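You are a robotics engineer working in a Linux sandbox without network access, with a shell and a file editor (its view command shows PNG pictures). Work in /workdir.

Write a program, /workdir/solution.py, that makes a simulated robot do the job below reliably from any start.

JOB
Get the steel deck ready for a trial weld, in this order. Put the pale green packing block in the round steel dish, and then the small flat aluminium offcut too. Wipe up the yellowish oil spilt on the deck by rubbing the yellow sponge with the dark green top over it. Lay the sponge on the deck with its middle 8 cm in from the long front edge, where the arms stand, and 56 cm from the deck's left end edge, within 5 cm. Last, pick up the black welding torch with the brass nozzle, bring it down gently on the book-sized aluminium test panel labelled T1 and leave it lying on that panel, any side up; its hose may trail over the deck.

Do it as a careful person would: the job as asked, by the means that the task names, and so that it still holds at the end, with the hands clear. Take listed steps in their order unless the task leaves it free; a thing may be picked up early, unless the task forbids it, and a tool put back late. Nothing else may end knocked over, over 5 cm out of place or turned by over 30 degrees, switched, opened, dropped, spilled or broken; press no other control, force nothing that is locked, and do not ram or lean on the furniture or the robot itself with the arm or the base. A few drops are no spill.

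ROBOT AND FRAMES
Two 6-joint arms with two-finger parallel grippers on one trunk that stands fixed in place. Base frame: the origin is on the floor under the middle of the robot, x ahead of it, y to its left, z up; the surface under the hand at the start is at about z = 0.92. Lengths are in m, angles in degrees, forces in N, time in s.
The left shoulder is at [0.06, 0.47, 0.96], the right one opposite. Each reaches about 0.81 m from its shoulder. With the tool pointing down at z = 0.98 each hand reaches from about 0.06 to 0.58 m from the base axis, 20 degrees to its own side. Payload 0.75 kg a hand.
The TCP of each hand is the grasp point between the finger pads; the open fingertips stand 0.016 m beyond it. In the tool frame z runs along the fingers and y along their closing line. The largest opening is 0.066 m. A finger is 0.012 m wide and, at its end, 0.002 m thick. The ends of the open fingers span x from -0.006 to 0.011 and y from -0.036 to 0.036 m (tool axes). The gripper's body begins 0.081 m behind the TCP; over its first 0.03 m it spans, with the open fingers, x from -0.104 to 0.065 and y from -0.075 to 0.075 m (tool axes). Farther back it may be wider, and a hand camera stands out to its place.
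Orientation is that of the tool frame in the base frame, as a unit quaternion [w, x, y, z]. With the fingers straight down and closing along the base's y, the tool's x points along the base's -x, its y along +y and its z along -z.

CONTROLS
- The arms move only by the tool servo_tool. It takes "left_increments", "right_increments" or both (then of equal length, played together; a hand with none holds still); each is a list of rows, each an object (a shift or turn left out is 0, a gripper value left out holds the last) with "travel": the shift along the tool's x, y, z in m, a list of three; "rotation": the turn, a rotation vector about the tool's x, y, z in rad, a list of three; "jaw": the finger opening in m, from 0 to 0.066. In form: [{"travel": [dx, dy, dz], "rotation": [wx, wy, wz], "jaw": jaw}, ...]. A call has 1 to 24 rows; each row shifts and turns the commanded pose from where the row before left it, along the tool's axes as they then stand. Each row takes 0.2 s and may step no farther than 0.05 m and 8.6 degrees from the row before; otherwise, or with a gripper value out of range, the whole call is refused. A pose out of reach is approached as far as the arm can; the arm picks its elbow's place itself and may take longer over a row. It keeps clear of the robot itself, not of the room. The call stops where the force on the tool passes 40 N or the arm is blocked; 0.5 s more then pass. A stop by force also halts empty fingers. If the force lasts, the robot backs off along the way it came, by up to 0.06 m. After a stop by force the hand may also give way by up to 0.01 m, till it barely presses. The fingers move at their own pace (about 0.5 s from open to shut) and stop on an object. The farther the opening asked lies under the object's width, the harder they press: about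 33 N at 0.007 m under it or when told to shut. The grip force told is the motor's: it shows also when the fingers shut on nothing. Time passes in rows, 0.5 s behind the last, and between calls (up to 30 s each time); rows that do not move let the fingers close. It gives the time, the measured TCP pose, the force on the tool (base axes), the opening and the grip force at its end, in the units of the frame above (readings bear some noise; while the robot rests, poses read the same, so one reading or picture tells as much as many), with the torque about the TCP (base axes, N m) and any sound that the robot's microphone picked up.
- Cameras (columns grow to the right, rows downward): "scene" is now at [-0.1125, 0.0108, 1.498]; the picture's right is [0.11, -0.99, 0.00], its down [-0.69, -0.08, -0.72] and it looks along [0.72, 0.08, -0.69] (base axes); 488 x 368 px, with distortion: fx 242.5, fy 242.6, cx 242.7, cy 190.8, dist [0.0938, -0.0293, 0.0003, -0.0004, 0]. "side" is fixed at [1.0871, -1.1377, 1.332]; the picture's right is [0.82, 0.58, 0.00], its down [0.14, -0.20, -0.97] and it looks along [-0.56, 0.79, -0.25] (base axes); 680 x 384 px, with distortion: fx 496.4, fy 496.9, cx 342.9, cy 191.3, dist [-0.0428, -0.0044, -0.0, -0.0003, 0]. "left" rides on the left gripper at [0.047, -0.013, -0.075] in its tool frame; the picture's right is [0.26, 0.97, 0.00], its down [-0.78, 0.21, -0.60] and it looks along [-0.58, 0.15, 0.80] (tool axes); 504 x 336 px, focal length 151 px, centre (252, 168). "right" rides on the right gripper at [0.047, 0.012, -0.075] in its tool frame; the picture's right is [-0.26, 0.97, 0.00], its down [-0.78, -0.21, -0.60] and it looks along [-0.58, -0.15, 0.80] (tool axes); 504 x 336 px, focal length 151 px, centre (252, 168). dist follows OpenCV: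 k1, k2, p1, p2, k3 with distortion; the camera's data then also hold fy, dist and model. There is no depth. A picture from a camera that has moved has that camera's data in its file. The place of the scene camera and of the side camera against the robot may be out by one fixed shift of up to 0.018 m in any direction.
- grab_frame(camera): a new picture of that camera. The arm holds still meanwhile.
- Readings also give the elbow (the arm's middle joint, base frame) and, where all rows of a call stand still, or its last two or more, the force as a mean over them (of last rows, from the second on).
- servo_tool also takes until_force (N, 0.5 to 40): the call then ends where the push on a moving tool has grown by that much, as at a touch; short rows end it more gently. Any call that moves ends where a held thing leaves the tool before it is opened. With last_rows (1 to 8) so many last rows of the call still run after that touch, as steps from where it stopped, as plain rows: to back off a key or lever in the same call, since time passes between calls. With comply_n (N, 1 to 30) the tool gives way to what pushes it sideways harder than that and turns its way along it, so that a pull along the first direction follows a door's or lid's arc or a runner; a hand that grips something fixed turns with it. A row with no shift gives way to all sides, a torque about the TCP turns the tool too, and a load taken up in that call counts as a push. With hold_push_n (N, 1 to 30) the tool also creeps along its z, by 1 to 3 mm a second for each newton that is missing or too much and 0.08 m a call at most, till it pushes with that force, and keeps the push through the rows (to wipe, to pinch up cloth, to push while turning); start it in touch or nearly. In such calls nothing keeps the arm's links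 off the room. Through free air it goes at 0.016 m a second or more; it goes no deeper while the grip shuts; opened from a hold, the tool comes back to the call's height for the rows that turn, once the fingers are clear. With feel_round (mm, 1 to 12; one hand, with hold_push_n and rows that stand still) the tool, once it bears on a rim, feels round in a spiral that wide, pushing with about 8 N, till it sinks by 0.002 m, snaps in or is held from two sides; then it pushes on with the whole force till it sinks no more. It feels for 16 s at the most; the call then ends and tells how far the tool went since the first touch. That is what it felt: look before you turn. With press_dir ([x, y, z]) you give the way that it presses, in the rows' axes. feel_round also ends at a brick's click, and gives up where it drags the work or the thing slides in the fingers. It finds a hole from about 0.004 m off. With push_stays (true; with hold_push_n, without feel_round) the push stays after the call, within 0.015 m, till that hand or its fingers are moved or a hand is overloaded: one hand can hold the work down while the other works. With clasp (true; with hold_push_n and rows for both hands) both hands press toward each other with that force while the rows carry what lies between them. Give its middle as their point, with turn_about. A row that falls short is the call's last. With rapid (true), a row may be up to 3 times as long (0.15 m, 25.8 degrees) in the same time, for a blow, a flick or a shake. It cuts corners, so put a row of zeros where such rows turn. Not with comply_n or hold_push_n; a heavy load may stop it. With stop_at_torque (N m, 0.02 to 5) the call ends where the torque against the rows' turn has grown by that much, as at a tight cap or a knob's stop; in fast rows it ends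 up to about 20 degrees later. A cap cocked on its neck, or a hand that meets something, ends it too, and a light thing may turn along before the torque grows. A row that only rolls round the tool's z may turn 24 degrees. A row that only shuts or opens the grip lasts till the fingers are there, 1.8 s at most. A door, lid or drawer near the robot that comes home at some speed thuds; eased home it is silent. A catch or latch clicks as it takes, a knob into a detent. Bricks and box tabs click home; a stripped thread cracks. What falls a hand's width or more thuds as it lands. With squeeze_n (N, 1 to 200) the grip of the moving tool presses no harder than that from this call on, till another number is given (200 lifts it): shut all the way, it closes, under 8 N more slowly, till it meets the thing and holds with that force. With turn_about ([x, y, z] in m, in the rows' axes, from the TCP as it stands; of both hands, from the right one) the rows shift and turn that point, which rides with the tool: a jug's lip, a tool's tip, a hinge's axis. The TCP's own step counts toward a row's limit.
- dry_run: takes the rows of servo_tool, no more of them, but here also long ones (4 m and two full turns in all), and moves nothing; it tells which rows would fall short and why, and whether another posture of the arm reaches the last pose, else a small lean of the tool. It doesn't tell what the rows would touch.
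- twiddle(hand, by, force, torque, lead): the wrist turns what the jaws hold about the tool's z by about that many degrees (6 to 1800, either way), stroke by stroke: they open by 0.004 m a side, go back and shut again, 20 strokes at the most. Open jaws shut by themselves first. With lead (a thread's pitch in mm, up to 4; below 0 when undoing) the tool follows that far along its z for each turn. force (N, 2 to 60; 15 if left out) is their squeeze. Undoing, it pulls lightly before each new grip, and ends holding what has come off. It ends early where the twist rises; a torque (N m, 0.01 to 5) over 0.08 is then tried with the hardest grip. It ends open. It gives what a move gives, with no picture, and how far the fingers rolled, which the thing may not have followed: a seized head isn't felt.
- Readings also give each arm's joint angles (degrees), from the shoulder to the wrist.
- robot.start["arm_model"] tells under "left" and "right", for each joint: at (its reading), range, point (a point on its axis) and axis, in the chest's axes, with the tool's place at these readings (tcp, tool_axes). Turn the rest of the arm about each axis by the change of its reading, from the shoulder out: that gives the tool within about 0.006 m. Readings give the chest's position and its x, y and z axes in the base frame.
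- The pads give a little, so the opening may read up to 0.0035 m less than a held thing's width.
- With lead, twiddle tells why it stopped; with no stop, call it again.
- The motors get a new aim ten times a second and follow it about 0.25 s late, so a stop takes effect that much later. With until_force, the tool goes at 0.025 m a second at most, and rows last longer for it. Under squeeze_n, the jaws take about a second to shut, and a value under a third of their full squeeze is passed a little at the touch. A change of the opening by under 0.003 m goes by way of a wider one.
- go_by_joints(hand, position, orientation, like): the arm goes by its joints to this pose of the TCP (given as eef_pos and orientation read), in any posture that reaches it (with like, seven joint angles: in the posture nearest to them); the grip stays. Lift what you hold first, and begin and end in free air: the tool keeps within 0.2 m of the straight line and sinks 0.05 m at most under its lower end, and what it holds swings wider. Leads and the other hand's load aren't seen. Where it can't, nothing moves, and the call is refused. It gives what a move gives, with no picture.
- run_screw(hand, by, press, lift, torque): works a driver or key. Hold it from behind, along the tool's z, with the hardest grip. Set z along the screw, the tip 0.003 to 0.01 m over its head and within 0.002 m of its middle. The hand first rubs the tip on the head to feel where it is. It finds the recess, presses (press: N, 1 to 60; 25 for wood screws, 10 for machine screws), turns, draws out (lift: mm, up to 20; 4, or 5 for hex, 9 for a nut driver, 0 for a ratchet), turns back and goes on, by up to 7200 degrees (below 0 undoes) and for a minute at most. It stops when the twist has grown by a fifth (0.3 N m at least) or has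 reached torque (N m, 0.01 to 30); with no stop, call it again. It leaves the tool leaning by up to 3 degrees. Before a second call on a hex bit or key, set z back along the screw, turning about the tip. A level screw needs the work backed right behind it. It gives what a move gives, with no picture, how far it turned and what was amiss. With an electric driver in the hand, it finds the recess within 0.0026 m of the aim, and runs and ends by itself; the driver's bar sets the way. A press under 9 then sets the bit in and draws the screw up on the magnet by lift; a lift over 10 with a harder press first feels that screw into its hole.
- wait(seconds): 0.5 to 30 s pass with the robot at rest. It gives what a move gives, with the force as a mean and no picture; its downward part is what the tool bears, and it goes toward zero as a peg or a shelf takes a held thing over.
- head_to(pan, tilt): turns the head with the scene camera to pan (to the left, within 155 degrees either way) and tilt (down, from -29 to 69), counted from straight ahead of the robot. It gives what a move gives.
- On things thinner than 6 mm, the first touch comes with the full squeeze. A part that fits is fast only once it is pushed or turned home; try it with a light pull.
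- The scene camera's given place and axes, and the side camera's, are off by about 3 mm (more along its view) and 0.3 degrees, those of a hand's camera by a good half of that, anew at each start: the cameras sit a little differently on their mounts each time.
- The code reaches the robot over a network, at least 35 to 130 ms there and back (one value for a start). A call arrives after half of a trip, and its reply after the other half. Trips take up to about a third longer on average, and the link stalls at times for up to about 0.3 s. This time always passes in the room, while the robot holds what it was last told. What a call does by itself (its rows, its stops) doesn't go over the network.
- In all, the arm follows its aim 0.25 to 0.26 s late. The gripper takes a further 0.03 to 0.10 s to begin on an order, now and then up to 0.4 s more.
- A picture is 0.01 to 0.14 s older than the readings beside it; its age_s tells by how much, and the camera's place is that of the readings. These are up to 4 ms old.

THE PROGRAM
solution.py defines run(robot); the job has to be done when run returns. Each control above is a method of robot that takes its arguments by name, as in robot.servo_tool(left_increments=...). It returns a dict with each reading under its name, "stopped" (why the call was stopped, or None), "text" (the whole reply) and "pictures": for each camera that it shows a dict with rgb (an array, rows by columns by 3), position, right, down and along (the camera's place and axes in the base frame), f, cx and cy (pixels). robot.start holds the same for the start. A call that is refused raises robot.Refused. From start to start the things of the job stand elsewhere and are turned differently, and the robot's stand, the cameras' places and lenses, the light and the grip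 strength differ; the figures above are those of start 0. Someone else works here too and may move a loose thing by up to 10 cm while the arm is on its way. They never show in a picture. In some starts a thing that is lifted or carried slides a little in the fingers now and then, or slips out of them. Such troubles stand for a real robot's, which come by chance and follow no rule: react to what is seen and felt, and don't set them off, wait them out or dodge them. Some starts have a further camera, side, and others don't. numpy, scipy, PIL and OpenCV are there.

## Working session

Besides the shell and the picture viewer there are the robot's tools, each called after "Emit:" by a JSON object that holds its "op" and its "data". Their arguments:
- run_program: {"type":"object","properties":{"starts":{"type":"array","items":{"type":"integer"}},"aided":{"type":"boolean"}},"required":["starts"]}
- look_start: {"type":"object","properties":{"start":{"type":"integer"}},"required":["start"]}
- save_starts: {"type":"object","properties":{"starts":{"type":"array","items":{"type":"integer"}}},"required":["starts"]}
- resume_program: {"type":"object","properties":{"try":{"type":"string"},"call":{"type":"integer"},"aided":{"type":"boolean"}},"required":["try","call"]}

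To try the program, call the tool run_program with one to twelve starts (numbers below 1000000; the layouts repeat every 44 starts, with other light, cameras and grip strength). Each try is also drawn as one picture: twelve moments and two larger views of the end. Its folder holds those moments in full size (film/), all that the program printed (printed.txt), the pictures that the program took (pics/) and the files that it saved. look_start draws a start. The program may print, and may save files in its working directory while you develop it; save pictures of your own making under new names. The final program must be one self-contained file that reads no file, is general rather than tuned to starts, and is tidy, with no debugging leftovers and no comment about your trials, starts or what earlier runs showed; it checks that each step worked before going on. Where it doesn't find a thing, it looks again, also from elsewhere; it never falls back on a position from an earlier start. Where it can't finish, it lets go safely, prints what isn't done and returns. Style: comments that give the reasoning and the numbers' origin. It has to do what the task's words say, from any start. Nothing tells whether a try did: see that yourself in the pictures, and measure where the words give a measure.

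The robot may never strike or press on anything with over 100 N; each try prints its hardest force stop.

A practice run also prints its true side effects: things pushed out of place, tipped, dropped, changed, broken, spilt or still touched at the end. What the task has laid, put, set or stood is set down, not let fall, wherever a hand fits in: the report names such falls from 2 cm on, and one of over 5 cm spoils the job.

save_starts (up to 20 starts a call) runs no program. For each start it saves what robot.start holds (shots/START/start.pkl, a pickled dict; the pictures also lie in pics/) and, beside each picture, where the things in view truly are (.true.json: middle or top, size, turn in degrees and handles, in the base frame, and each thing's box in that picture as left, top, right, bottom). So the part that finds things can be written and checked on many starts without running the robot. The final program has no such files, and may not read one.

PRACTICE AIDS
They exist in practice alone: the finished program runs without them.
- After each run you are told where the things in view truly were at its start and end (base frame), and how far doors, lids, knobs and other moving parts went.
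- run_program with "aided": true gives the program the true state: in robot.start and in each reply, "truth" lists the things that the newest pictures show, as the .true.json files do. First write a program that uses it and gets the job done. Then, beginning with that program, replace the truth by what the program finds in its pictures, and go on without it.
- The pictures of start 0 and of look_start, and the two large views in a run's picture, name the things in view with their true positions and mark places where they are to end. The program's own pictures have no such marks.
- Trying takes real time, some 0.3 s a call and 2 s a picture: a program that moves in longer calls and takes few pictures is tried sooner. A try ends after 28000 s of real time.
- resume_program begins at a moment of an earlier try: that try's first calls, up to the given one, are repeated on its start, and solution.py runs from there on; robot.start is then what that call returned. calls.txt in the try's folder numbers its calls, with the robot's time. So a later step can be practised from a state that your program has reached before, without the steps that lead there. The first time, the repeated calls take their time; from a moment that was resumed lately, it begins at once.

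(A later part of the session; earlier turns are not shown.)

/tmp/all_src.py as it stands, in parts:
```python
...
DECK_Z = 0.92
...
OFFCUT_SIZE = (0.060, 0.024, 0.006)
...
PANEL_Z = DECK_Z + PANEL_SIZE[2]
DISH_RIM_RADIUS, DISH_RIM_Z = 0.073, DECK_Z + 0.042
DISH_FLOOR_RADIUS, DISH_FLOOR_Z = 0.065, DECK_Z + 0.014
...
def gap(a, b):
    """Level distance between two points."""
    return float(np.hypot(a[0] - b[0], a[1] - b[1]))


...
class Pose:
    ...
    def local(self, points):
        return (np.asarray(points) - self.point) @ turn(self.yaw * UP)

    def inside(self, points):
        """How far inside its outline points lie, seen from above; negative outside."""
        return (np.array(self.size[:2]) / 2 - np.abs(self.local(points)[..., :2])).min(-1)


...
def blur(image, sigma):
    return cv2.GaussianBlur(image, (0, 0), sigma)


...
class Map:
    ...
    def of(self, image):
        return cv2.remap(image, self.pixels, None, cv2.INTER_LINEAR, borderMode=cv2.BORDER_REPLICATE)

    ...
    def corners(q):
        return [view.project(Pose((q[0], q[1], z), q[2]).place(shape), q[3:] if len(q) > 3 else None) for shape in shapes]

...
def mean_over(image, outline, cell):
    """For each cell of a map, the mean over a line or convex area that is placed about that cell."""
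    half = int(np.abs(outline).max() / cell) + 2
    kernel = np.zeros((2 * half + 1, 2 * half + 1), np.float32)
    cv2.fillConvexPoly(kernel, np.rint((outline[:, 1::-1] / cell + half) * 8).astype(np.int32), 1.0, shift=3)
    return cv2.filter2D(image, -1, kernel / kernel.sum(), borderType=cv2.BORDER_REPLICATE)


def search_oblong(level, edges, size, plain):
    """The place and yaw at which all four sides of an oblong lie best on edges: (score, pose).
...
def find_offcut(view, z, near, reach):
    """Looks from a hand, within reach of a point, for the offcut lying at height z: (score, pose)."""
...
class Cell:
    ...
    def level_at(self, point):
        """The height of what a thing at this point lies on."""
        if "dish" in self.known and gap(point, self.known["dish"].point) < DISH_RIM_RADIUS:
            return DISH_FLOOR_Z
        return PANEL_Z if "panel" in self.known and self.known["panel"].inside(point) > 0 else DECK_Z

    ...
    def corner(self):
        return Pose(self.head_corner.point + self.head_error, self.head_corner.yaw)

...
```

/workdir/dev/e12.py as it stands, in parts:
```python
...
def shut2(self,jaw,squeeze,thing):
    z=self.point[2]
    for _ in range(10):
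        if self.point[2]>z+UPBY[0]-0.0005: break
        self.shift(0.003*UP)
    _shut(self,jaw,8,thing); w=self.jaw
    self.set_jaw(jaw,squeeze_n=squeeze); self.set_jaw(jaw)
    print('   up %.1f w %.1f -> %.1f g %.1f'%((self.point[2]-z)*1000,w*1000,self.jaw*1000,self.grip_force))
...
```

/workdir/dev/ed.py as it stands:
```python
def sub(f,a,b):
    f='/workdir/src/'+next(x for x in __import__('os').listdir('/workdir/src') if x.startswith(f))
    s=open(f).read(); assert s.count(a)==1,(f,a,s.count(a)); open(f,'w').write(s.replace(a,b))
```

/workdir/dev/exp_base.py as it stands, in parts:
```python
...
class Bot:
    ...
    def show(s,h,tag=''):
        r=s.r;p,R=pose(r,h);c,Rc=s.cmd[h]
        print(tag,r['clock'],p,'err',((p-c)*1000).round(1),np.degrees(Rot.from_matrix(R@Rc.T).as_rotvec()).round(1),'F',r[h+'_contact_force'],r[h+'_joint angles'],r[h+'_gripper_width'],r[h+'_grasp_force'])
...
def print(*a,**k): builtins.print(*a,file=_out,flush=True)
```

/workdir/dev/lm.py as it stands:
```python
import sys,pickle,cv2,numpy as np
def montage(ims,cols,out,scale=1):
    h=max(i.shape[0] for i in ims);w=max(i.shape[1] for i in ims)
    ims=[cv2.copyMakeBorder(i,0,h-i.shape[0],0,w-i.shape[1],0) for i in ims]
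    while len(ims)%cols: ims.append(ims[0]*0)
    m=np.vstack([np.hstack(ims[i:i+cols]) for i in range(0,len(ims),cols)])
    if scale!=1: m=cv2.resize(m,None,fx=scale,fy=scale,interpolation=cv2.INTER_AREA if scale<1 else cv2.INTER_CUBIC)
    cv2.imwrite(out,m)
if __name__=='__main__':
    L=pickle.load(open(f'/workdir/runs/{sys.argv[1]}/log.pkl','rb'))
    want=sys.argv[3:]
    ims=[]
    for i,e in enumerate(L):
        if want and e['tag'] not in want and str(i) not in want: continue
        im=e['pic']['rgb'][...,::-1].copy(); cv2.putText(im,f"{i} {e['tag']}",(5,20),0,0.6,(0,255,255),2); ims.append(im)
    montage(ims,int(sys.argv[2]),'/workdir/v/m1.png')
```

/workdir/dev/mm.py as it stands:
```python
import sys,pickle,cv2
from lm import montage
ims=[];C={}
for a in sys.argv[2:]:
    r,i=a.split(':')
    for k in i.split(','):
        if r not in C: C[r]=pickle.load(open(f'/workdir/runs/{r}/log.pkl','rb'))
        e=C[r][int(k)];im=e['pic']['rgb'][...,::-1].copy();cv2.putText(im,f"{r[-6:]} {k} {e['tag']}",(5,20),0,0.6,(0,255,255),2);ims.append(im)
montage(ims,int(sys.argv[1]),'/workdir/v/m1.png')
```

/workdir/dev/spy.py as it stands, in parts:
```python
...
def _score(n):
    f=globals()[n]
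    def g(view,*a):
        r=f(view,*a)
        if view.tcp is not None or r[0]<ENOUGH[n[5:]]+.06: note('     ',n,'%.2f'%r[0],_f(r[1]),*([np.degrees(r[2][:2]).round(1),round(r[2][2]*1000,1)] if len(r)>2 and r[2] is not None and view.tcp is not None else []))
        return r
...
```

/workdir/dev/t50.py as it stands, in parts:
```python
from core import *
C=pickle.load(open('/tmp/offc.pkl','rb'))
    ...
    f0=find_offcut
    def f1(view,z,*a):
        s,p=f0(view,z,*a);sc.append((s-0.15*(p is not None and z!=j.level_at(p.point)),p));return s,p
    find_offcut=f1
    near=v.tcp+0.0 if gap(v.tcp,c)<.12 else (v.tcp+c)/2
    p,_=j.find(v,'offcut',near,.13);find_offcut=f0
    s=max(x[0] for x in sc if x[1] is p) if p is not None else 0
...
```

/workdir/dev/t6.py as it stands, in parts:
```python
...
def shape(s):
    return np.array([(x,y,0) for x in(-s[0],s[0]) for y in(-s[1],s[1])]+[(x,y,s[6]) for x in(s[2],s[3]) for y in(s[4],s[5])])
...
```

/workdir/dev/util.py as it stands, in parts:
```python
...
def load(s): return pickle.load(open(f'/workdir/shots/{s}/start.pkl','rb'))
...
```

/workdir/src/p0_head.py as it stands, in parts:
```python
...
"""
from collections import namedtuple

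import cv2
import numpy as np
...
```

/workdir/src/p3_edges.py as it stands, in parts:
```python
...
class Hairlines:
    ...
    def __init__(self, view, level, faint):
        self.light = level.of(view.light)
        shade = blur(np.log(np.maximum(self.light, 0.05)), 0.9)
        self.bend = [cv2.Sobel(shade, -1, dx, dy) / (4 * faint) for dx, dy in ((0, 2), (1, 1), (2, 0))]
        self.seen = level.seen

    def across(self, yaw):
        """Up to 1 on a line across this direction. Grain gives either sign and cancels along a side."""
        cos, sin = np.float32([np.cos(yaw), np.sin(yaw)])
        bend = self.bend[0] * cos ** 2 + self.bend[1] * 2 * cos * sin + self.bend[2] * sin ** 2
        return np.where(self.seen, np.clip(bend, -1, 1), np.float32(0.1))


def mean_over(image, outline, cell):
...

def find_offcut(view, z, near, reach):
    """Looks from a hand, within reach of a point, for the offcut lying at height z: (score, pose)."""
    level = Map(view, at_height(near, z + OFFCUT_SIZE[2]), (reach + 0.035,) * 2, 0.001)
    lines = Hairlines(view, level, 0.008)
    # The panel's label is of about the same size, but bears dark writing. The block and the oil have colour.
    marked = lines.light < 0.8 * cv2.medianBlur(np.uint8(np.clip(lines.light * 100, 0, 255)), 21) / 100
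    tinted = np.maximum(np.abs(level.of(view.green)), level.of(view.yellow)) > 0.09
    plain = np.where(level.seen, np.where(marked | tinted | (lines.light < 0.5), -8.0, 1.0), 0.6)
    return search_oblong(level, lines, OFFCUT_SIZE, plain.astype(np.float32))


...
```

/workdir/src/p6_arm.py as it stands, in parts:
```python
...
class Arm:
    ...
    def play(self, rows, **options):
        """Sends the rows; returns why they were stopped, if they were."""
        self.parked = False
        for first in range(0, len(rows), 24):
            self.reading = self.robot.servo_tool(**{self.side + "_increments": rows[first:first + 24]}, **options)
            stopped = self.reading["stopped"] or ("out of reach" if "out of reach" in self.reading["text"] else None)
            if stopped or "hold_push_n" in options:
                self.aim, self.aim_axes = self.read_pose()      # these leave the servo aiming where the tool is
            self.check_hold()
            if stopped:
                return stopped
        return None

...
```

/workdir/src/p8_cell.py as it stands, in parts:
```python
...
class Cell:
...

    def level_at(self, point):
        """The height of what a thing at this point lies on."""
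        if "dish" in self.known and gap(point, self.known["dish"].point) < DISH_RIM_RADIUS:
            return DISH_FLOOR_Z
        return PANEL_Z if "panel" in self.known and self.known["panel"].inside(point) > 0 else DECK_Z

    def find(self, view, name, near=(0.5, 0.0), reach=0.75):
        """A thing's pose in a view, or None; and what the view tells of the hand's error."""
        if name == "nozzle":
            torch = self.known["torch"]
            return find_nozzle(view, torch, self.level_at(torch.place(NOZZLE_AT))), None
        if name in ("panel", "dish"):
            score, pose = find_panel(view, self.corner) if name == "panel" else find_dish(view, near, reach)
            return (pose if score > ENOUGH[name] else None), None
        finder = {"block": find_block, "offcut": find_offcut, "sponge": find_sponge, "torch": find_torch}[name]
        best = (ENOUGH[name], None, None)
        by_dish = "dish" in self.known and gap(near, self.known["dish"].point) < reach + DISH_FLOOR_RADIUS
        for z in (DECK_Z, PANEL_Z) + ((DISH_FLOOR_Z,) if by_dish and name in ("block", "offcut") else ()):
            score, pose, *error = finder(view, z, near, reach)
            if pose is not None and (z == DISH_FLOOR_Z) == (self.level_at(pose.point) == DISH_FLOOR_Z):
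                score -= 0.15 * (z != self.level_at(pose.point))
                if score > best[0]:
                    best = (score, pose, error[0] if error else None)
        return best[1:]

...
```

```bash
cd /workdir/dev; sed -i 's/^from core import \*/import core\nfrom core import */; s/    find_offcut=f1/    core.find_offcut=f1/; s/;find_offcut=f0/;core.find_offcut=f0/' t50.py; timeout 550 python3 t50.py n > /tmp/a.txt & timeout 550 python3 t50.py g; wait; cat /tmp/a.txt; awk '$4<0.8 || $5!="ok"' /tmp/t50_n.txt
```

```text
g 38 true 3 [0.38 0.47 0.93] [0.43 0.47] 
 false [0.7  0.59 0.59 0.58 0.57 0.56 0.56 0.54 0.53 0.51 0.49 0.49 0.48 0.48 0.47]
014 46 10 0.57 FALSE [ 443. -578.  920.] clip 0.00
014 46 11 0.61 FALSE [ 406. -612.  920.] clip 0.03
014 46 12 0.59 ok  clip 0.00
014 47 22 0.63 ok  clip 0.10
014 47 27 0.79 ok  clip 0.00
014 47 28 0.75 ok  clip 0.00
014 48 7 0.73 ok  clip 0.04
014 48 8 0.64 ok  clip 0.09
014 48 10 0.50 FALSE [ 309. -231.  942.] clip 0.08
014 48 12 0.79 ok  clip 0.04
014 52 12 0.78 ok  clip 0.00
014 61 6 0.65 ok  clip 0.06
014 61 7 0.59 ok  clip 0.04
014 61 8 0.46 FALSE [ 225. -318.  920.] clip 0.04
014 61 9 0.50 FALSE [ 514. -331.  920.] clip 0.00
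014 61 11 0.54 FALSE [ 607. -390.  920.] clip 0.07
014 61 13 0.66 ok  clip 0.00
014 61 14 0.64 ok  clip 0.03
014 67 13 0.77 ok  clip 0.00
014 71 8 0.75 ok  clip 0.06
014 74 6 0.65 ok  clip 0.08
014 74 7 0.87 okZ  clip 0.00
014 74 8 0.60 ok  clip 0.00
014 74 9 0.57 FALSE [ 241. -383.  920.] clip 0.01
017 104 24 0.46 FALSE [446. -13. 942.] clip 0.02
017 104 25 0.47 FALSE [ 264. -290.  920.] clip 0.02
017 104 26 0.58 FALSE [ 247. -249.  920.] clip 0.04
017 104 27 0.61 FALSE [ 255. -287.  920.] clip 0.00
017 104 30 0.77 ok  clip 0.08
017 104 31 0.73 ok  clip 0.05
017 105 6 0.72 ok  clip 0.09
017 105 7 0.72 ok  clip 0.08
017 105 8 0.43 FALSE [ 227. -336.  920.] clip 0.07
017 105 9 0.43 FALSE [ 233. -331.  920.] clip 0.10
017 105 10 0.72 ok  clip 0.06
017 105 11 0.48 FALSE [ 607. -390.  920.] clip 0.07
017 105 12 0.70 ok  clip 0.13
017 105 14 0.76 ok  clip 0.13
017 111 13 0.76 ok  clip 0.00
017 111 14 0.74 ok  clip 0.00
017 115 7 0.72 FALSE [ 258. -284.  942.] clip 0.05
017 115 8 0.79 FALSE [ 258. -287.  942.] clip 0.06
```

```bash
cd /workdir/dev; sleep 60; cat /tmp/a.txt; wc -l /tmp/t50_n.txt; awk '$4<0.8 || $5!="ok"' /tmp/t50_n.txt | tail -n +43; python3 - <<'E'
import pickle,numpy as np
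C=pickle.load(open('/tmp/offc.pkl','rb'))
for run,i,cam,pic,r,t,P,D,dish in C:
    if (run,i) in (('017_start115',7),('017_start115',8),('014_start74',7)): print(run,i,t,P['centre'],P['yaw'])
E
grep -n "offcut" ../runs/017_start115/out.txt | grep -v truth | head -12 | cut -c1-150; python3 mm.py 3 017_start115:7,8 017_start105:6,7,8 014_start61:6
```

```text
98 /tmp/t50_n.txt
014_start74 7 {'name': 'aluminium offcut', 'centre': [0.408, -0.37, 0.945], 'size': [0.06, 0.024, 0.006], 'yaw': 93.0, 'tilt': 0, 'foot_top_z': [0.942, 0.948]} [0.391, -0.421, 0.931] 93.0
017_start115 7 {'name': 'aluminium offcut', 'centre': [0.323, -0.404, 0.945], 'size': [0.06, 0.024, 0.006], 'yaw': -76.0, 'tilt': 0, 'foot_top_z': [0.942, 0.948]} [0.33, -0.351, 0.931] -76.0
017_start115 8 {'name': 'aluminium offcut', 'centre': [0.323, -0.404, 0.945], 'size': [0.06, 0.024, 0.006], 'yaw': -76.0, 'tilt': 0, 'foot_top_z': [0.942, 0.948]} [0.33, -0.351, 0.931] -76.0
67:> put_in_dish offcut
77:> search_offcut
80:> sight right offcut [ 0.33  -0.345  0.92 ]
81:  #47 PIC 6 right sight:offcut
82:      find_offcut 0.56 P(0.332,-0.409,0.920,-78 w24)
83:      find_offcut 0.84 P(0.328,-0.406,0.942,-78 w24)
85:> take offcut .
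88:> sight right offcut
89:  #50 PIC 7 right sight:offcut
90:      find_offcut 0.60 P(0.319,-0.395,0.920,-75 w24)
91:      find_offcut 0.61 P(0.259,-0.285,0.942,-78 w24)
92:> close_in right G(offcut right p25 r0 o0) 1.78
```

View /workdir/v/m1.png

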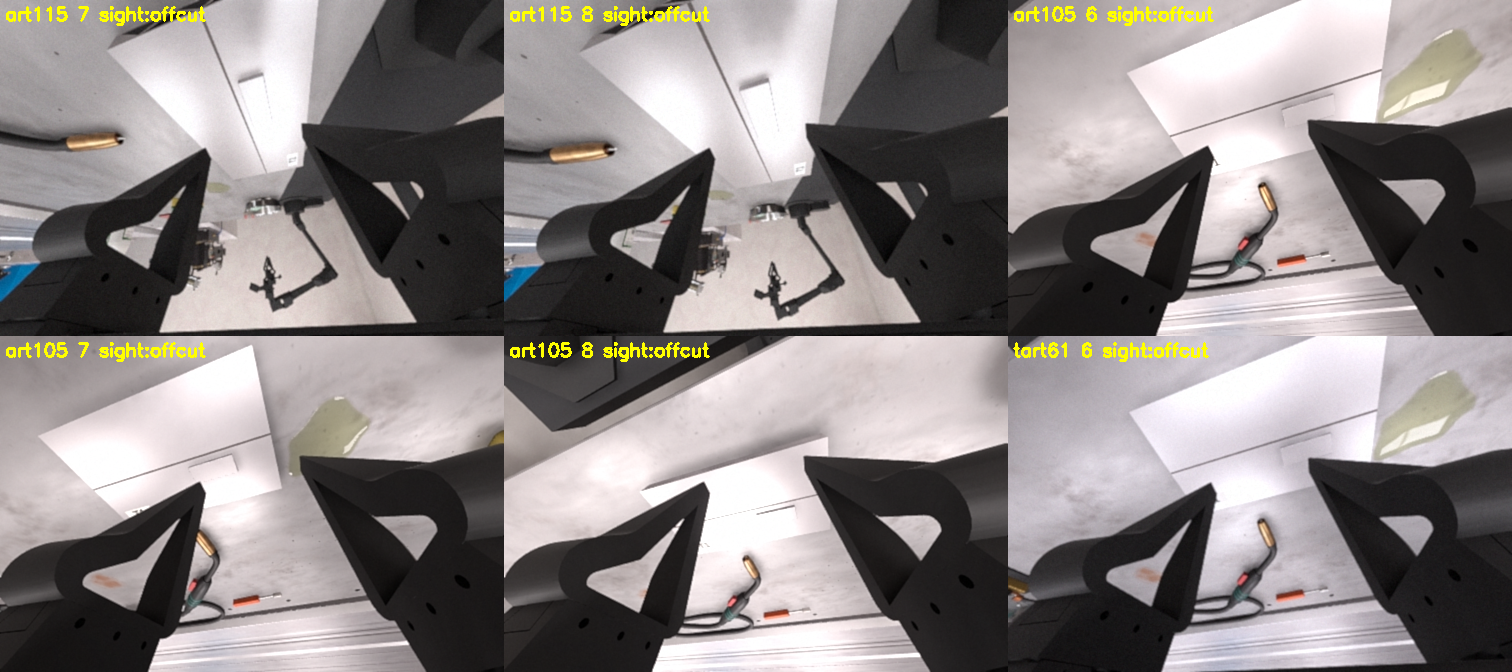

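```bash
cd /workdir; pkill -f t50.py; PYTHONPATH=/workdir/dev python3 - <<'E'
from ed import sub
sub('p3','''        self.seen = level.seen

    def across(self, yaw):
        """Up to 1 on a line across this direction. Grain gives either sign and cancels along a side."""
        cos, sin = np.float32([np.cos(yaw), np.sin(yaw)])
        bend = self.bend[0] * cos ** 2 + self.bend[1] * 2 * cos * sin + self.bend[2] * sin ** 2
        return np.where(self.seen, np.clip(bend, -1, 1), np.float32(0.1))''','''        self.seen = level.seen
        # Where the picture is burnt out to white, a line may well be there and not show.
        self.least = np.where(level.of(view.rgb.min(2)) > 250, np.float32(0.3), np.float32(-1))

    def across(self, yaw):
        """Up to 1 on a line across this direction. Grain gives either sign and cancels along a side."""
        cos, sin = np.float32([np.cos(yaw), np.sin(yaw)])
        bend = self.bend[0] * cos ** 2 + self.bend[1] * 2 * cos * sin + self.bend[2] * sin ** 2
        return np.where(self.seen, np.clip(bend, self.least, 1), np.float32(0.1))''')
sub('p3','''def find_offcut(view, z, near, reach):
    """Looks from a hand, within reach of a point, for the offcut lying at height z: (score, pose)."""''','''def find_offcut(view, z, near, reach, ground):
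    """Looks from a hand, within reach of a point, for the offcut lying at height z: (score, pose).

    ground(points) gives the height of what it would lie on. That rules out the edges of the panel and the deck.
    """''')
sub('p3','''    return search_oblong(level, lines, OFFCUT_SIZE, plain.astype(np.float32))''','''    return search_oblong(level, lines, OFFCUT_SIZE, np.float32(plain - 0.7 * (ground(level.points) != z)))''')
sub('p8','''    def level_at(self, point):
        """The height of what a thing at this point lies on."""
        if "dish" in self.known and gap(point, self.known["dish"].point) < DISH_RIM_RADIUS:
            return DISH_FLOOR_Z
        return PANEL_Z if "panel" in self.known and self.known["panel"].inside(point) > 0 else DECK_Z
''','''    def level_at(self, points):
        """The height of what a thing lies on at these points."""
        z = np.full(np.shape(points)[:-1], DECK_Z)
        if "panel" in self.known:
            z[self.known["panel"].inside(points) > 0] = PANEL_Z
        if "dish" in self.known:
            z[np.linalg.norm((points - self.known["dish"].point)[..., :2], axis=-1) < DISH_RIM_RADIUS] = DISH_FLOOR_Z
        return z[()]

    def ground(self, points):
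        """The same, but with the floor where they are off the deck's front edge."""
        return self.level_at(points) * (self.corner.local(points)[..., 0] > 0.01)
''')
sub('p8','''        finder = {"block": find_block, "offcut": find_offcut, "sponge": find_sponge, "torch": find_torch}[name]''','''        finder = {"block": find_block, "offcut": partial(find_offcut, ground=self.ground),
                  "sponge": find_sponge, "torch": find_torch}[name]''')
sub('p0','from collections import namedtuple\n','from collections import namedtuple\nfrom functools import partial\n')
E
cd dev; sed -i 's/def f1(view,z,\*a):/def f1(view,z,*a,**k):/; s/s,p=f0(view,z,\*a)/s,p=f0(view,z,*a,**k)/' t50.py; sed -i 's/def g(view,\*a):/def g(view,*a,**k):/; s/r=f(view,\*a)$/r=f(view,*a,**k)/' spy.py; grep -n "def g(view" -A1 spy.py
export OMP_NUM_THREADS=1 OPENBLAS_NUM_THREADS=1; (python3 t50.py n > /tmp/a.txt 2>&1 &) ; timeout 550 python3 t50.py g; cat /tmp/t50_g.txt | awk '{printf "%s %s %s | ",$3,$4,$5}'
```

```text
65:    def g(view,*a,**k):
66-        r=f(view,*a,**k)
g 38 true 9 [0.59 0.61 0.61 0.64 0.64 0.65 0.66 0.69 0.95] [0.61 0.64] 
 false [0.7  0.67 0.65 0.64 0.64 0.64 0.64 0.64 0.64 0.64 0.63 0.63 0.63 0.62 0.62]
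7 0.62 FALSE | 8 0.64 FALSE | 9 0.62 FALSE | 10 0.65 FALSE | 11 0.67 FALSE | 12 0.59 ok | 13 0.57 FALSE | 15 0.56 FALSE | 16 0.64 FALSE | 17 0.54 FALSE | 18 0.63 FALSE | 19 0.64 FALSE | 20 0.57 FALSE | 21 0.55 FALSE | 22 0.70 FALSE | 23 0.64 FALSE | 24 0.61 FALSE | 25 0.64 FALSE | 26 0.62 FALSE | 27 0.61 ok | 28 0.59 FALSE | 30 0.57 FALSE | 31 0.64 FALSE | 32 0.52 FALSE | 33 0.64 FALSE | 34 0.65 ok | 35 0.57 FALSE | 36 0.66 ok | 38 0.63 FALSE | 39 0.69 ok | 41 0.63 FALSE | 42 0.57 FALSE | 43 0.58 FALSE | 44 0.58 FALSE | 45 0.64 ok | 46 0.95 ok | 47 0.64 ok | 48 0.61 ok | 
```

```bash
cd /workdir; sleep 200; cat /tmp/a.txt; wc -l /tmp/t50_n.txt; pkill -f t50.py; cp /tmp/t50_n.txt /tmp/t50_n_old.txt; PYTHONPATH=/workdir/dev python3 - <<'E'
from ed import sub
sub('p3','''        sides = [mean_over((long_sides, ends)[i % 2], corners[[i, (i + 1) % 4]], level.cell) for i in range(4)]
''','''        sides = []
        for i in range(4):
            image, start, end = (long_sides, ends)[i % 2], corners[i], corners[(i + 1) % 4]
            sides.append(mean_over(image, np.array([start, end]), level.cell))
            if overrun and i % 2 == 0:
                past = np.outer((0.3, 1.0), end - start) * overrun / size[0]
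                beyond = np.maximum(mean_over(image, end + past, level.cell), mean_over(image, start - past, level.cell))
                sides[-1] -= np.maximum(beyond - 0.3, 0.0)
''')
sub('p3','def search_oblong(level, edges, size, plain):','def search_oblong(level, edges, size, plain, overrun=0.0):')
sub('p3','''    plain is 1 where the map looks like the thing's top, and less where it doesn't.
''','''    plain is 1 where the map looks like the thing's top, and less where it doesn't.
    A long side counts for less if its line runs on past a corner, as far as overrun.
''')
sub('p3','np.float32(plain - 0.7 * (ground(level.points) != z)))','np.float32(plain - 0.7 * (ground(level.points) != z)), 0.025)')
E
cd dev; export OMP_NUM_THREADS=1 OPENBLAS_NUM_THREADS=1; (python3 t50.py n > /tmp/a.txt 2>&1 &) ; timeout 350 python3 t50.py g; cat /tmp/t50_g.txt | awk '{printf "%s %s %s | ",$3,$4,$5}'
```

```text
76 /tmp/t50_n.txt
g 38 true 12 [0.59 0.6  0.6  0.6  0.61 0.61 0.62 0.64 0.65 0.66 0.69 0.95] [0.6  0.62] 
 false [0.68 0.62 0.62 0.61 0.61 0.61 0.61 0.6  0.6  0.59 0.59 0.59 0.59 0.58 0.57]
7 0.61 FALSE | 8 0.60 ok | 9 0.59 FALSE | 10 0.60 FALSE | 11 0.62 FALSE | 12 0.59 ok | 13 0.57 FALSE | 15 0.56 FALSE | 16 0.61 FALSE | 17 0.53 FALSE | 18 0.61 ok | 19 0.61 FALSE | 20 0.55 FALSE | 21 0.54 FALSE | 22 0.68 FALSE | 23 0.60 ok | 24 0.57 FALSE | 25 0.61 FALSE | 26 0.60 FALSE | 27 0.61 ok | 28 0.59 FALSE | 30 0.57 FALSE | 31 0.62 ok | 32 0.51 FALSE | 33 0.62 FALSE | 34 0.65 ok | 35 0.56 FALSE | 36 0.66 ok | 38 0.59 FALSE | 39 0.69 ok | 41 0.57 FALSE | 42 0.55 FALSE | 43 0.57 FALSE | 44 0.58 FALSE | 45 0.64 ok | 46 0.95 ok | 47 0.60 ok | 48 0.59 FALSE | 
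```

```bash
cd /workdir; pkill -f t50.py; PYTHONPATH=/workdir/dev python3 - <<'E'
from ed import sub
sub('p3','''        self.seen = level.seen
        # Where the picture is burnt out to white, a line may well be there and not show.
        self.least = np.where(level.of(view.rgb.min(2)) > 250, np.float32(0.3), np.float32(-1))
''','''        # Where the picture is burnt out to white, a line may well be there and not show.
        self.seen = level.seen & (level.of(blur(view.rgb.min(2), 0.7)) < 252)
        self.unseen = np.where(level.seen, np.float32(0.25), np.float32(0.1))
''')
sub('p3','np.where(self.seen, np.clip(bend, self.least, 1), np.float32(0.1))','np.where(self.seen, np.clip(bend, -1, 1), self.unseen)')
E
cd dev; export OMP_NUM_THREADS=1 OPENBLAS_NUM_THREADS=1; (python3 t50.py n > /tmp/a.txt 2>&1 &) ; time timeout 350 python3 t50.py g; cat /tmp/t50_g.txt | awk '{printf "%s %s %s | ",$3,$4,$5}'; grep FALSE /tmp/t50_g.txt | sort -k4 -r | head -8
```

```text
g 38 true 8 [0.55 0.57 0.58 0.6  0.63 0.64 0.65 0.94] [0.58 0.61] 
 false [0.68 0.59 0.59 0.58 0.58 0.58 0.57 0.56 0.56 0.56 0.56 0.56 0.55 0.54 0.54]
7 0.57 FALSE | 8 0.56 FALSE | 9 0.54 FALSE | 10 0.56 FALSE | 11 0.59 FALSE | 12 0.55 ok | 13 0.52 FALSE | 15 0.50 FALSE | 16 0.58 FALSE | 17 0.49 FALSE | 18 0.56 FALSE | 19 0.58 ok | 20 0.51 FALSE | 21 0.50 FALSE | 22 0.68 FALSE | 23 0.56 FALSE | 24 0.53 FALSE | 25 0.59 FALSE | 26 0.56 FALSE | 27 0.57 ok | 28 0.55 FALSE | 30 0.53 FALSE | 31 0.58 FALSE | 32 0.48 FALSE | 33 0.58 FALSE | 34 0.64 ok | 35 0.52 FALSE | 36 0.63 ok | 38 0.51 FALSE | 39 0.65 ok | 41 0.53 FALSE | 42 0.51 FALSE | 43 0.53 FALSE | 44 0.54 FALSE | 45 0.60 ok | 46 0.94 ok | 47 0.53 FALSE | 48 0.54 FALSE | 018 118 22 0.68 FALSE [ 309. -521.  920.] clip 0.24
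018 118 25 0.59 FALSE [ 647. -426.  920.] clip 0.40
018 118 11 0.59 FALSE [ 376. -326.  942.] clip 0.27
018 118 33 0.58 FALSE [ 408. -333.  942.] clip 0.61
018 118 31 0.58 FALSE [ 397. -337.  942.] clip 0.63
018 118 16 0.58 FALSE [ 372. -336.  942.] clip 0.61
018 118 7 0.57 FALSE [ 372. -340.  942.] clip 0.72
018 118 10 0.56 FALSE [ 651. -426.  920.] clip 0.56
real	5m36.104s
user	5m27.069s
sys	0m5.291s
```

```bash
cd /workdir; sleep 570; wc -l /tmp/t50_n.txt
```

```text
97 /tmp/t50_n.txt
```

```bash
cd /workdir; grep -v "^   truth\|^      oil\|^   known" runs/018_start75/out.txt | sed 's/squeeze_n/sq/; s/hold_push_n/push/' | awk '/> wipe G/{c=1} c' | cut -c1-165 | head -100 | cut -c1-150 | grep -v "PIC\|find_"; grep -c "left the tool" runs/018_*/out.txt
```

```text
> wipe G(sponge left p40 r0 o0) (0.09,0.06,0.032)
> carry G(sponge left p40 r0 o0) P(0.429,-0.012,0.920,-53 w60)
  #179 234.4 l4  [0.5473, 0.097, 0.959] d[-1, -3, -25] t[0.6, 1.3] F[12, -14, 0] e55 j-38,67 w=0.0367 g=6.7 
  #180 235.5 l3  [0.5431, 0.1027, 0.974] d[0, -2, -33] t[1.0, 1.7] F[7, -9, -5] e55 j-37,69 w=0.0357 g=4.6 
  #181 238.4 l11  [0.4304, -0.0088, 0.9667] d[2, 3, -23] t[2.0, 1.2] F[7, -8, 0] e81 j2,31 w=0.0355 g=3.3 
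  #182 239.6 l3  [0.4307, -0.0111, 0.9622] d[2, 1, -5] t[0.4, 0.1] F[5, -7, 8] e83 j2,27 w=0.0355 g=4.0 
  #183 240.3 l1  [0.4301, -0.0112, 0.9602] d[2, 1, -3] t[0.2, 0.1] F[5, -8, 8] e84 j3,26 w=0.0355 g=3.3 
  #184 241.1 l1  [0.4299, -0.0118, 0.959] d[1, 0, 0] t[-0.1, -0.2] F[4, -5, 9] e84 j3,25 w=0.0355 g=3.1 
  #185 241.8 l1  [0.43, -0.0118, 0.9583] d[1, 0, 3] t[-0.3, -0.3] F[5, -4, 10] e84 j3,25 w=0.0355 g=3.3 
  #186 242.6 l1  [0.4297, -0.0117, 0.9566] d[1, 0, 5] t[-0.6, -0.5] F[4, -4, 11] e85 j3,24 w=0.0355 g=3.0 
  #187 243.3 l1  [0.4298, -0.0122, 0.9565] d[1, 0, 9] t[-0.9, -0.7] F[2, -3, 13] e85 j3,23 w=0.0355 g=3.8 
  #188 244.1 l1  [0.4303, -0.0132, 0.9554] d[2, -1, 12] t[-1.1, -0.9] F[3, -2, 14] e85 j3,23 w=0.0355 g=3.7 
  #189 244.8 l1  [0.4307, -0.0134, 0.954] d[2, -1, 15] t[-1.5, -1.1] F[1, -3, 14] e86 j3,22 w=0.0355 g=4.1 
  #190 245.6 l1  [0.4311, -0.0142, 0.9531] d[3, -2, 18] t[-1.7, -1.3] F[2, -2, 17] e86 j3,21 w=0.0355 g=3.2 
  #191 246.3 l1  [0.4305, -0.0141, 0.9526] d[2, -2, 13] t[-1.6, -1.2] F[-4, 4, 11] e86 j3,22 w=0.0355 g=2.9 
  #192 247.7 l4 {'push': 3} [0.4566, 0.0088, 0.9565] d[-7, -6, 4] t[-0.8, 0.1] F[-12, 6, 4] e84 j12,25 w=0.0357 g=3.3 
  #193 249.7 l7 {'push': 3} [0.4101, -0.0274, 0.9557] d[16, 11, -1] t[0.5, -0.9] F[-4, 14, 4] e84 j-6,25 w=0.0357 g=3.5 
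  #194 250.9 l3 {'push': 3} [0.4074, -0.0549, 0.954] d[1, 0, -2] t[-0.3, -0.5] F[-6, 17, 8] e78 j-6,27 w=0.0357 g=3.4 
  #195 253.0 l8 {'push': 3} [0.457, -0.0168, 0.9546] d[-19, -15, 1] t[-0.6, 1.1] F[-14, 8, 6] e77 j10,28 w=0.0357 g=4.5 
  #196 254.6 l5 {'push': 3} [0.4566, 0.0309, 0.9477] d[6, 0, -7] t[0.7, 0.4] F[11, -14, 9] e88 j13,24 w=0.0357 g=4.0 
  #197 256.9 l8 {'push': 3} [0.397, -0.0105, 0.9531] d[16, 11, 5] t[0.4, -1.0] F[12, -9, 8] e91 j-8,22 w=0.0357 g=4.2 
  #198 258.2 l4 {'push': 3} [0.4002, -0.0541, 0.9544] d[-6, 1, 1] t[-0.3, -0.2] F[-8, 17, 8] e79 j-6,27 w=0.0355 g=3.8 
  #199 260.4 l8 {'push': 3} [0.4622, -0.0127, 0.9506] d[-14, -11, -4] t[-0.5, 0.8] F[-14, 8, 6] e78 j11,28 w=0.0355 g=3.2 
  #200 261.4 l3 {'push': 3} [0.4638, -0.0091, 0.9487] d[0, -24, -2] t[-0.2, 1.0] F[-8, 8, -1] e78 j11,28 w=0.0365 g=3.6 stopped in row 3 (left hand): 
  #201 262.3 l2 {'push': 3} [0.4613, 0.0072, 0.943] d[-2, -8, -8] t[-0.1, 0.2] F[11, -16, 3] e84 j12,24 w=0.0351 g=3.3 
  #202 264.3 l7 {'push': 3} [0.411, -0.0292, 0.9431] d[17, 9, 0] t[-0.9, -1.8] F[10, -8, 10] e86 j-8,20 w=0.0357 g=4.5 
  #203 265.4 l3 {'push': 3} [0.381, -0.0248, 0.9426] d[0, -3, -1] t[-0.4, -0.4] F[14, -14, 8] e91 j-9,20 w=0.0353 g=3.4 
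  #204 267.6 l8 {'push': 3} [0.4158, 0.0073, 0.942] d[-35, -24, -1] t[-0.7, 0.9] F[3, 3, 2] e92 j10,20 w=0.0344 g=3.0 stopped in row 8 (left hand): th
  #205 270.0 l4 {'push': 3} [0.4439, 0.0242, 0.9418] d[-7, -7, -1] t[-1.4, -0.4] F[-6, 4, 4] e92 j16,19 w=0.0332 g=1.6 
  #206 272.0 l4 {'push': 3} [0.4352, -0.0065, 0.9423] d[7, 5, 1] t[-0.3, -0.6] F[-4, 11, 8] e86 j4,22 w=0.0265 g=2.8 
> carry G(sponge left p35 r0 o0) P(0.492,0.169,0.920,-53) 0.029
  #207 273.5 l5  [0.4315, -0.0089, 0.9539] d[-4, -2, -31] t[2.4, 1.9] F[-2, 4, -7] e82 j2,29 w=0.0351 g=2.0 
  #208 274.9 l4  [0.4317, -0.0099, 0.9777] d[-4, -3, -39] t[3.0, 2.4] F[0, 0, -11] e79 j2,34 w=0.0351 g=1.9 
  #209 278.0 l13  [0.4904, 0.1617, 0.9689] d[-1, -7, -24] t[1.7, 2.2] F[16, -11, -2] e95 j25,38 w=0.0351 g=1.6 
  #210 278.8 l1  [0.4868, 0.1636, 0.9715] d[-5, -6, -30] t[2.1, 2.8] F[0, -1, -10] e95 j24,39 w=0.0351 g=1.9 
> carry G(sponge left p40 r0 o0) P(0.429,-0.012,0.920,-53 w60)
  #212 279.6 l1  [0.4876, 0.1634, 0.9819] d[-4, -6, -29] t[2.1, 2.8] F[1, 0, -10] e94 j24,41 w=0.0351 g=1.9 
  #213 282.8 l13  [0.4222, -0.0117, 0.9762] d[-6, 0, -13] t[1.5, 1.3] F[-11, 15, -2] e82 j2,31 w=0.0351 g=1.7 
> carry G(sponge left p40 r0 o0) P(0.291,-0.017,0.920,-60 w60)
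  #214 285.4 l10  [0.2905, -0.0203, 0.9633] d[-1, -3, -26] t[2.6, 1.7] F[9, -18, -1] e99 j-8,25 w=0.0351 g=1.9 
  #215 286.1 l1  [0.2887, -0.0179, 0.967] d[-3, -1, -32] t[2.9, 1.8] F[1, -2, -10] e99 j-8,26 w=0.0351 g=1.7 
> set_down G(sponge left p40 r0 o0) P(0.291,-0.017,0.920,-60 w60)
  #216 287.2 l3  [0.2882, -0.0202, 0.9638] d[-3, -3, -6] t[0.7, 0.7] F[2, -3, 7] e101 j-10,22 w=0.0351 g=1.4 
<! set_down the left hand lost its grip
<! wipe_and_lay the left hand lost its grip
> let_go
  #217 288.2 l1 {'sq': 200} [0.2885, -0.0199, 0.9634] d[-3, -3, -7] t[0.7, 0.5] F[1, -3, 6] e101 j-11,21 w=0.0659 g=0.1 
  #218 289.8 l5  [0.288, -0.0183, 0.9827] d[-3, -1, -32] t[3.1, 1.6] F[0, 0, -10] e97 j-8,29 w=0.0659 g=0.1 
  #219 290.9 l3  [0.2884, -0.0201, 1.0074] d[-3, -3, -32] t[3.1, 1.6] F[1, -1, -9] e94 j-7,33 w=0.0659 g=0.1 
  #220 291.9 l1  [0.2869, -0.0212, 1.009] d[-5, -4, -31] t[2.8, 1.9] F[-1, 0, -9] e94 j-6,33 w=0.0399 g=0.1 
  #221 292.8 l2  [0.2833, -0.0082, 1.0389] d[1, -7, -25] t[2.5, 1.2] F[7, -15, 0] e94 j-7,37 w=0.0659 g=0.1 
> wipe_and_lay
> survey oil sponge
  #222 295.8 l12  [0.2661, 0.4615, 1.1462] d[-4, -8, -4] t[0.1, 0.5] F[-7, -1, -10] e99 j-0,108 w=0.0659 g=0.1 
  #223 296.6 l0 {'position': [0.27, 0.47, 1.15]} [0.2686, 0.469, 1.147] d[-1, -1, -3] t[0.1, 0.5] F[-9, -2, -11] e98 j-0,108 w=0.0659 g=0.1 
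> take sponge . .
  #226 304.2 r10  [0.2779, -0.1172, 1.0417] d[-3, -5, -8] t[-1.2, 0.8] F[-6, -11, -4] e110 j3,45 w=0.0659 g=0.0 
  #227 305.4 r3  [0.2801, -0.1124, 1.0087] d[-1, 0, 0] t[-0.4, 0.3] F[1, 1, 6] e115 j4,38 w=0.0659 g=0.0 
> sight right sponge
< sight P(0.294,-0.074,0.920,63 w60)
> close_in right G(sponge right p35 r0 o0) 1.067
  #229 307.4 r2  [0.2768, -0.105, 0.9936] d[-2, -3, -4] t[-0.4, 0.4] F[-3, -7, 2] e115 j1,36 w=0.0659 g=0.1 
  #230 308.2 r1  [0.2784, -0.102, 0.9949] d[-3, -3, -6] t[-0.4, 0.3] F[-7, -10, -5] e114 j1,37 w=0.0659 g=0.0 
  #231 308.9 r1  [0.2785, -0.1019, 0.9961] d[-4, -3, -7] t[-0.4, 0.5] F[-6, -9, -5] e114 j1,37 w=0.0659 g=0.1 
  #232 309.7 r1  [0.2787, -0.1016, 0.9974] d[-4, -3, -6] t[-0.4, 0.5] F[-7, -10, -5] e114 j1,37 w=0.0659 g=0.0 
> sight right sponge
< sight P(0.293,-0.073,0.920,63 w60)
  #234 311.8 r2  [0.2827, -0.0924, 0.9804] d[-1, -1, -1] t[0.0, 0.4] F[2, 0, 7] e114 j0,34 w=0.0659 g=0.1 
  #235 312.5 r1  [0.2828, -0.0923, 0.9785] d[-2, -2, -3] t[-0.1, 0.4] F[-3, -4, 1] e114 j0,34 w=0.0659 g=0.2 
  #236 313.3 r1  [0.2826, -0.0926, 0.9783] d[-4, -3, -6] t[-0.4, 0.5] F[-7, -11, -3] e114 j0,34 w=0.0659 g=0.0 
  #237 314.1 r1  [0.2843, -0.0909, 0.9803] d[-3, -3, -7] t[-0.5, 0.5] F[-8, -11, -4] e113 j0,35 w=0.0659 g=0.1 
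> sight right sponge
< sight P(0.293,-0.074,0.920,63 w60)
  #239 316.0 r1  [0.2854, -0.0888, 0.9722] d[-1, -2, -1] t[0.0, 0.1] F[0, 1, 6] e115 j-1,32 w=0.0659 g=0.1 
  #240 316.8 r1  [0.2848, -0.0894, 0.9675] d[-2, -4, -6] t[-0.7, 0.5] F[-6, -12, -3] e115 j-1,32 w=0.0659 g=0.0 
  #241 317.5 r1  [0.2864, -0.0871, 0.9715] d[-2, -3, -6] t[-0.7, 0.5] F[-7, -12, -3] e114 j-1,33 w=0.0659 g=0.1 
> sight right sponge
< sight P(0.293,-0.074,0.920,62 w60)
  #243 319.5 r1  [0.2865, -0.086, 0.9717] d[-3, -3, -5] t[-0.7, 0.5] F[-6, -12, -4] e113 j-1,33 w=0.0659 g=0.1 
  #244 320.2 r1  [0.2881, -0.084, 0.9659] d[-3, -4, -5] t[-1.1, 0.7] F[-5, -11, -1] e113 j-1,32 w=0.0659 g=0.0 
  #245 321.0 r1  [0.2891, -0.0827, 0.9652] d[-3, -5, -5] t[-1.1, 0.7] F[-6, -11, -1] e113 j-1,32 w=0.0659 g=0.0 
  #246 321.7 r1  [0.291, -0.0793, 0.9596] d[-2, -5, -5] t[-0.9, 0.5] F[-5, -12, 0] e113 j-1,31 w=0.0659 g=0.3 
  #247 322.5 r1  [0.2909, -0.0782, 0.9587] d[-2, -5, -5] t[-0.9, 0.5] F[-5, -11, 1] e113 j-2,31 w=0.0659 g=0.2 
  #248 323.2 r1  [0.2932, -0.0742, 0.9531] d[-2, -5, -4] t[-0.9, 0.5] F[-6, -12, 2] e112 j-2,30 w=0.0659 g=0.2 
runs/018_start104/out.txt:2
runs/018_start105/out.txt:13
runs/018_start118/out.txt:1
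runs/018_start130/out.txt:0
runs/018_start56/out.txt:91
runs/018_start62/out.txt:0
runs/018_start69/out.txt:0
runs/018_start75/out.txt:9
runs/018_start80/out.txt:0
runs/018_start83/out.txt:1
runs/018_start91/out.txt:5
runs/018_start98/out.txt:0
```

```bash
cd /workdir; for r in 018_start56 018_start105 018_start91 017_start111 017_start115 017_start90; do echo $r; grep -v "^   truth" runs/$r/out.txt | awk '/close_in.*sponge/{c=1} /lay_torch/{c=0} c' | awk '/^> (close_in|wipe G|carry|set_down)/{printf " [%s] ", substr($2,1,5)} / w=/{match($0,/ w=[0-9.]+/); w=substr($0,RSTART+3,RLENGTH-3)*1000; match($0,/ g=[0-9.]+/); g=substr($0,RSTART+3,RLENGTH-3); if (w<64) printf "%.0f/%.0f%s ", w,g, (($0~/left the tool/)?"!":"")}' | cut -c1-1500; echo; done; cat /tmp/a.txt
```

```text
018_start56
 [close] 40/7! 39/7! 39/10! 40/6! 40/7! 39/6! 29/12  [wipe]  [carry] 37/8! 37/8! 39/7! 40/6! 40/7! 39/7! 32/9! 37/7! 40/6! 38/10! 39/7! 39/7! 40/6! 39/6! 32/9! 37/7! 40/6! 37/7! 37/8! 37/8! 40/6! 40/7! 40/6! 40/6! 37/8! 40/6! 38/10! 39/7! 39/6! 39/6! 39/6! 35/10! 38/9! 39/6! 40/6! 40/6! 39/7! 40/6! 40/6! 37/8! 37/7! 37/7! 37/8! 39/6! 39/7! 37/7! 37/7! 37/7! 39/6! 39/7! 39/6! 39/6! 38/12! 39/6! 34/8! 37/7! 38/7! 39/6! 37/7! 39/6! 37/7! 36/7! 36/7! 37/8! 37/7! 36/8! 37/7! 37/8! 37/7! 36/7! 36/7! 36/7! 36/7! 36/7! 37/7! 37/7! 36/7! 36/6! 36/6! 40/6! 38/9! 40/6! 36/7! 40/6! 36/7! 36/8 36/8 36/7 36/7 36/7 36/8 36/8 36/9 36/9 36/10 36/10 36/8 36/9 36/10 36/10 36/9 36/9 36/9 36/9 36/10 36/7 36/10 36/8 36/9  [carry] 36/8 36/8 36/8 36/8 36/8 36/8  [carry] 36/8 36/7  [carry] 36/8 36/8  [set_d] 36/8 36/9 36/9 36/9 36/9 36/9 36/9 36/9 36/10 40/0 

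018_start105
 [close] 50/3! 40/7 40/6! 48/3! 39/8! 35/8! 35/8  [wipe]  [carry] 37/6! 37/7! 37/7! 37/6! 39/5! 39/6! 37/6! 37/6! 36/6 36/6 36/7 36/7 36/6 36/6 36/6 36/7 36/7 36/8 36/8 37/8 37/8 36/9 36/8 36/8 37/8 36/8 36/9 36/9 36/9 36/9 36/10 36/9 36/9 36/9 36/9  [carry] 36/8 36/7 36/7 36/6  [carry] 36/7  [carry] 36/6 36/7 36/7 36/7 36/7  [set_d] 36/7 36/7 36/7 36/7 36/7 36/7 36/7 36/6 36/6 36/7 36/7 36/6 36/7 36/7 36/7 36/8 36/8 37/8 40/0 

018_start91
 [close] 40/5! 35/6! 36/6 36/6  [carry] 36/6 36/6 36/6  [set_d] 36/6 36/6 36/6 36/6 36/7 36/7 36/6 36/7 36/8 36/8 40/0  [close] 35/8 37/7! 34/9  [wipe]  [carry] 37/7! 36/6! 36/6 36/6 36/6 36/6 36/6 36/6 36/7 36/7 36/7 36/7 36/8 36/8 36/8 37/9 37/9 37/10 37/8 37/9 37/9 37/9 37/9 37/9 37/8 37/9  [carry] 36/8 36/7 36/7  [carry] 36/7 36/6  [carry] 36/7  [set_d] 36/7 36/7 36/8 36/8 36/7 36/7 36/7 36/7 36/7 36/8 36/8 36/8 37/9 37/9 37/9 40/0 

017_start111
 [close] 38/6! 34/7 40/8  [carry] 38/6! 34/6 36/6 36/6  [set_d] 36/7 37/6! 37/5 37/6 37/6! 36/6 36/7 36/7 43/2! 37/6! 42/6 37/6! 36/8 36/7 36/8 37/7 37/8 37/8 37/8 40/0  [close] 50/4! 38/7! 37/7 37/8  [wipe]  [carry] 36/6 36/7 36/6 36/7 36/7 36/7 36/7 37/7 36/8 36/9 36/8 36/8 36/8 36/9 37/10 37/9 37/9 37/9 37/9 37/10 37/10 37/10 37/10 37/9 37/9  [carry] 36/8 36/8 36/7  [carry] 36/8 36/7  [carry] 36/7  [set_d] 36/7 36/8 36/8 36/7 36/7 36/7 36/7 36/8 36/8 36/8 36/9 36/8 36/9 37/9 37/9 37/9 40/0 

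017_start115
 [close] 50/4! 51/4! 29/13 38/8! 37/8! 37/8! 37/8! 37/8!  [wipe]  [carry] 37/8! 37/8! 37/8! 37/8! 37/8! 36/8 36/9 36/8 36/8 36/8 36/9 36/9 36/8 36/8 36/10 36/10 36/10 36/10 36/10 36/10 36/10 36/11 36/10 36/10 36/11 36/11 36/10 36/11 36/11 36/11 36/11 36/11  [carry] 36/10 36/9 36/9 36/8 36/9  [carry] 36/9 36/9  [carry] 36/9 36/8 36/9  [set_d] 36/9 36/8 36/9 36/9 36/9 36/9 36/9 36/10 36/10 36/10 36/11 36/11 36/11 37/12 40/0 

017_start90
 [close] 39/6! 29/12 37/7! 37/7! 37/7! 37/7! 37/7!  [carry] 36/7 36/7 36/7  [set_d] 36/7 36/8 36/7 36/7 36/7 36/7 36/7 36/8 36/8 36/8 36/8 36/9 36/9 40/0  [close] 40/6! 36/11! 37/8! 37/8! 34/9 36/9  [wipe]  [carry] 36/7 36/7 36/7 36/7 36/7 36/7 36/7 36/8 36/7 36/8 36/9 36/9 36/9 36/8 36/9 36/10 36/9 36/9 36/10 36/10 36/9 36/10 36/9 36/9 36/9 36/10  [carry] 36/8 36/7 36/8  [carry] 36/7 36/7  [carry] 36/7  [set_d] 36/7 36/7 36/7 36/8 36/7 36/8 36/8 36/7 36/7 36/8 36/7 36/8 36/8 36/10 36/8 40/0 
```

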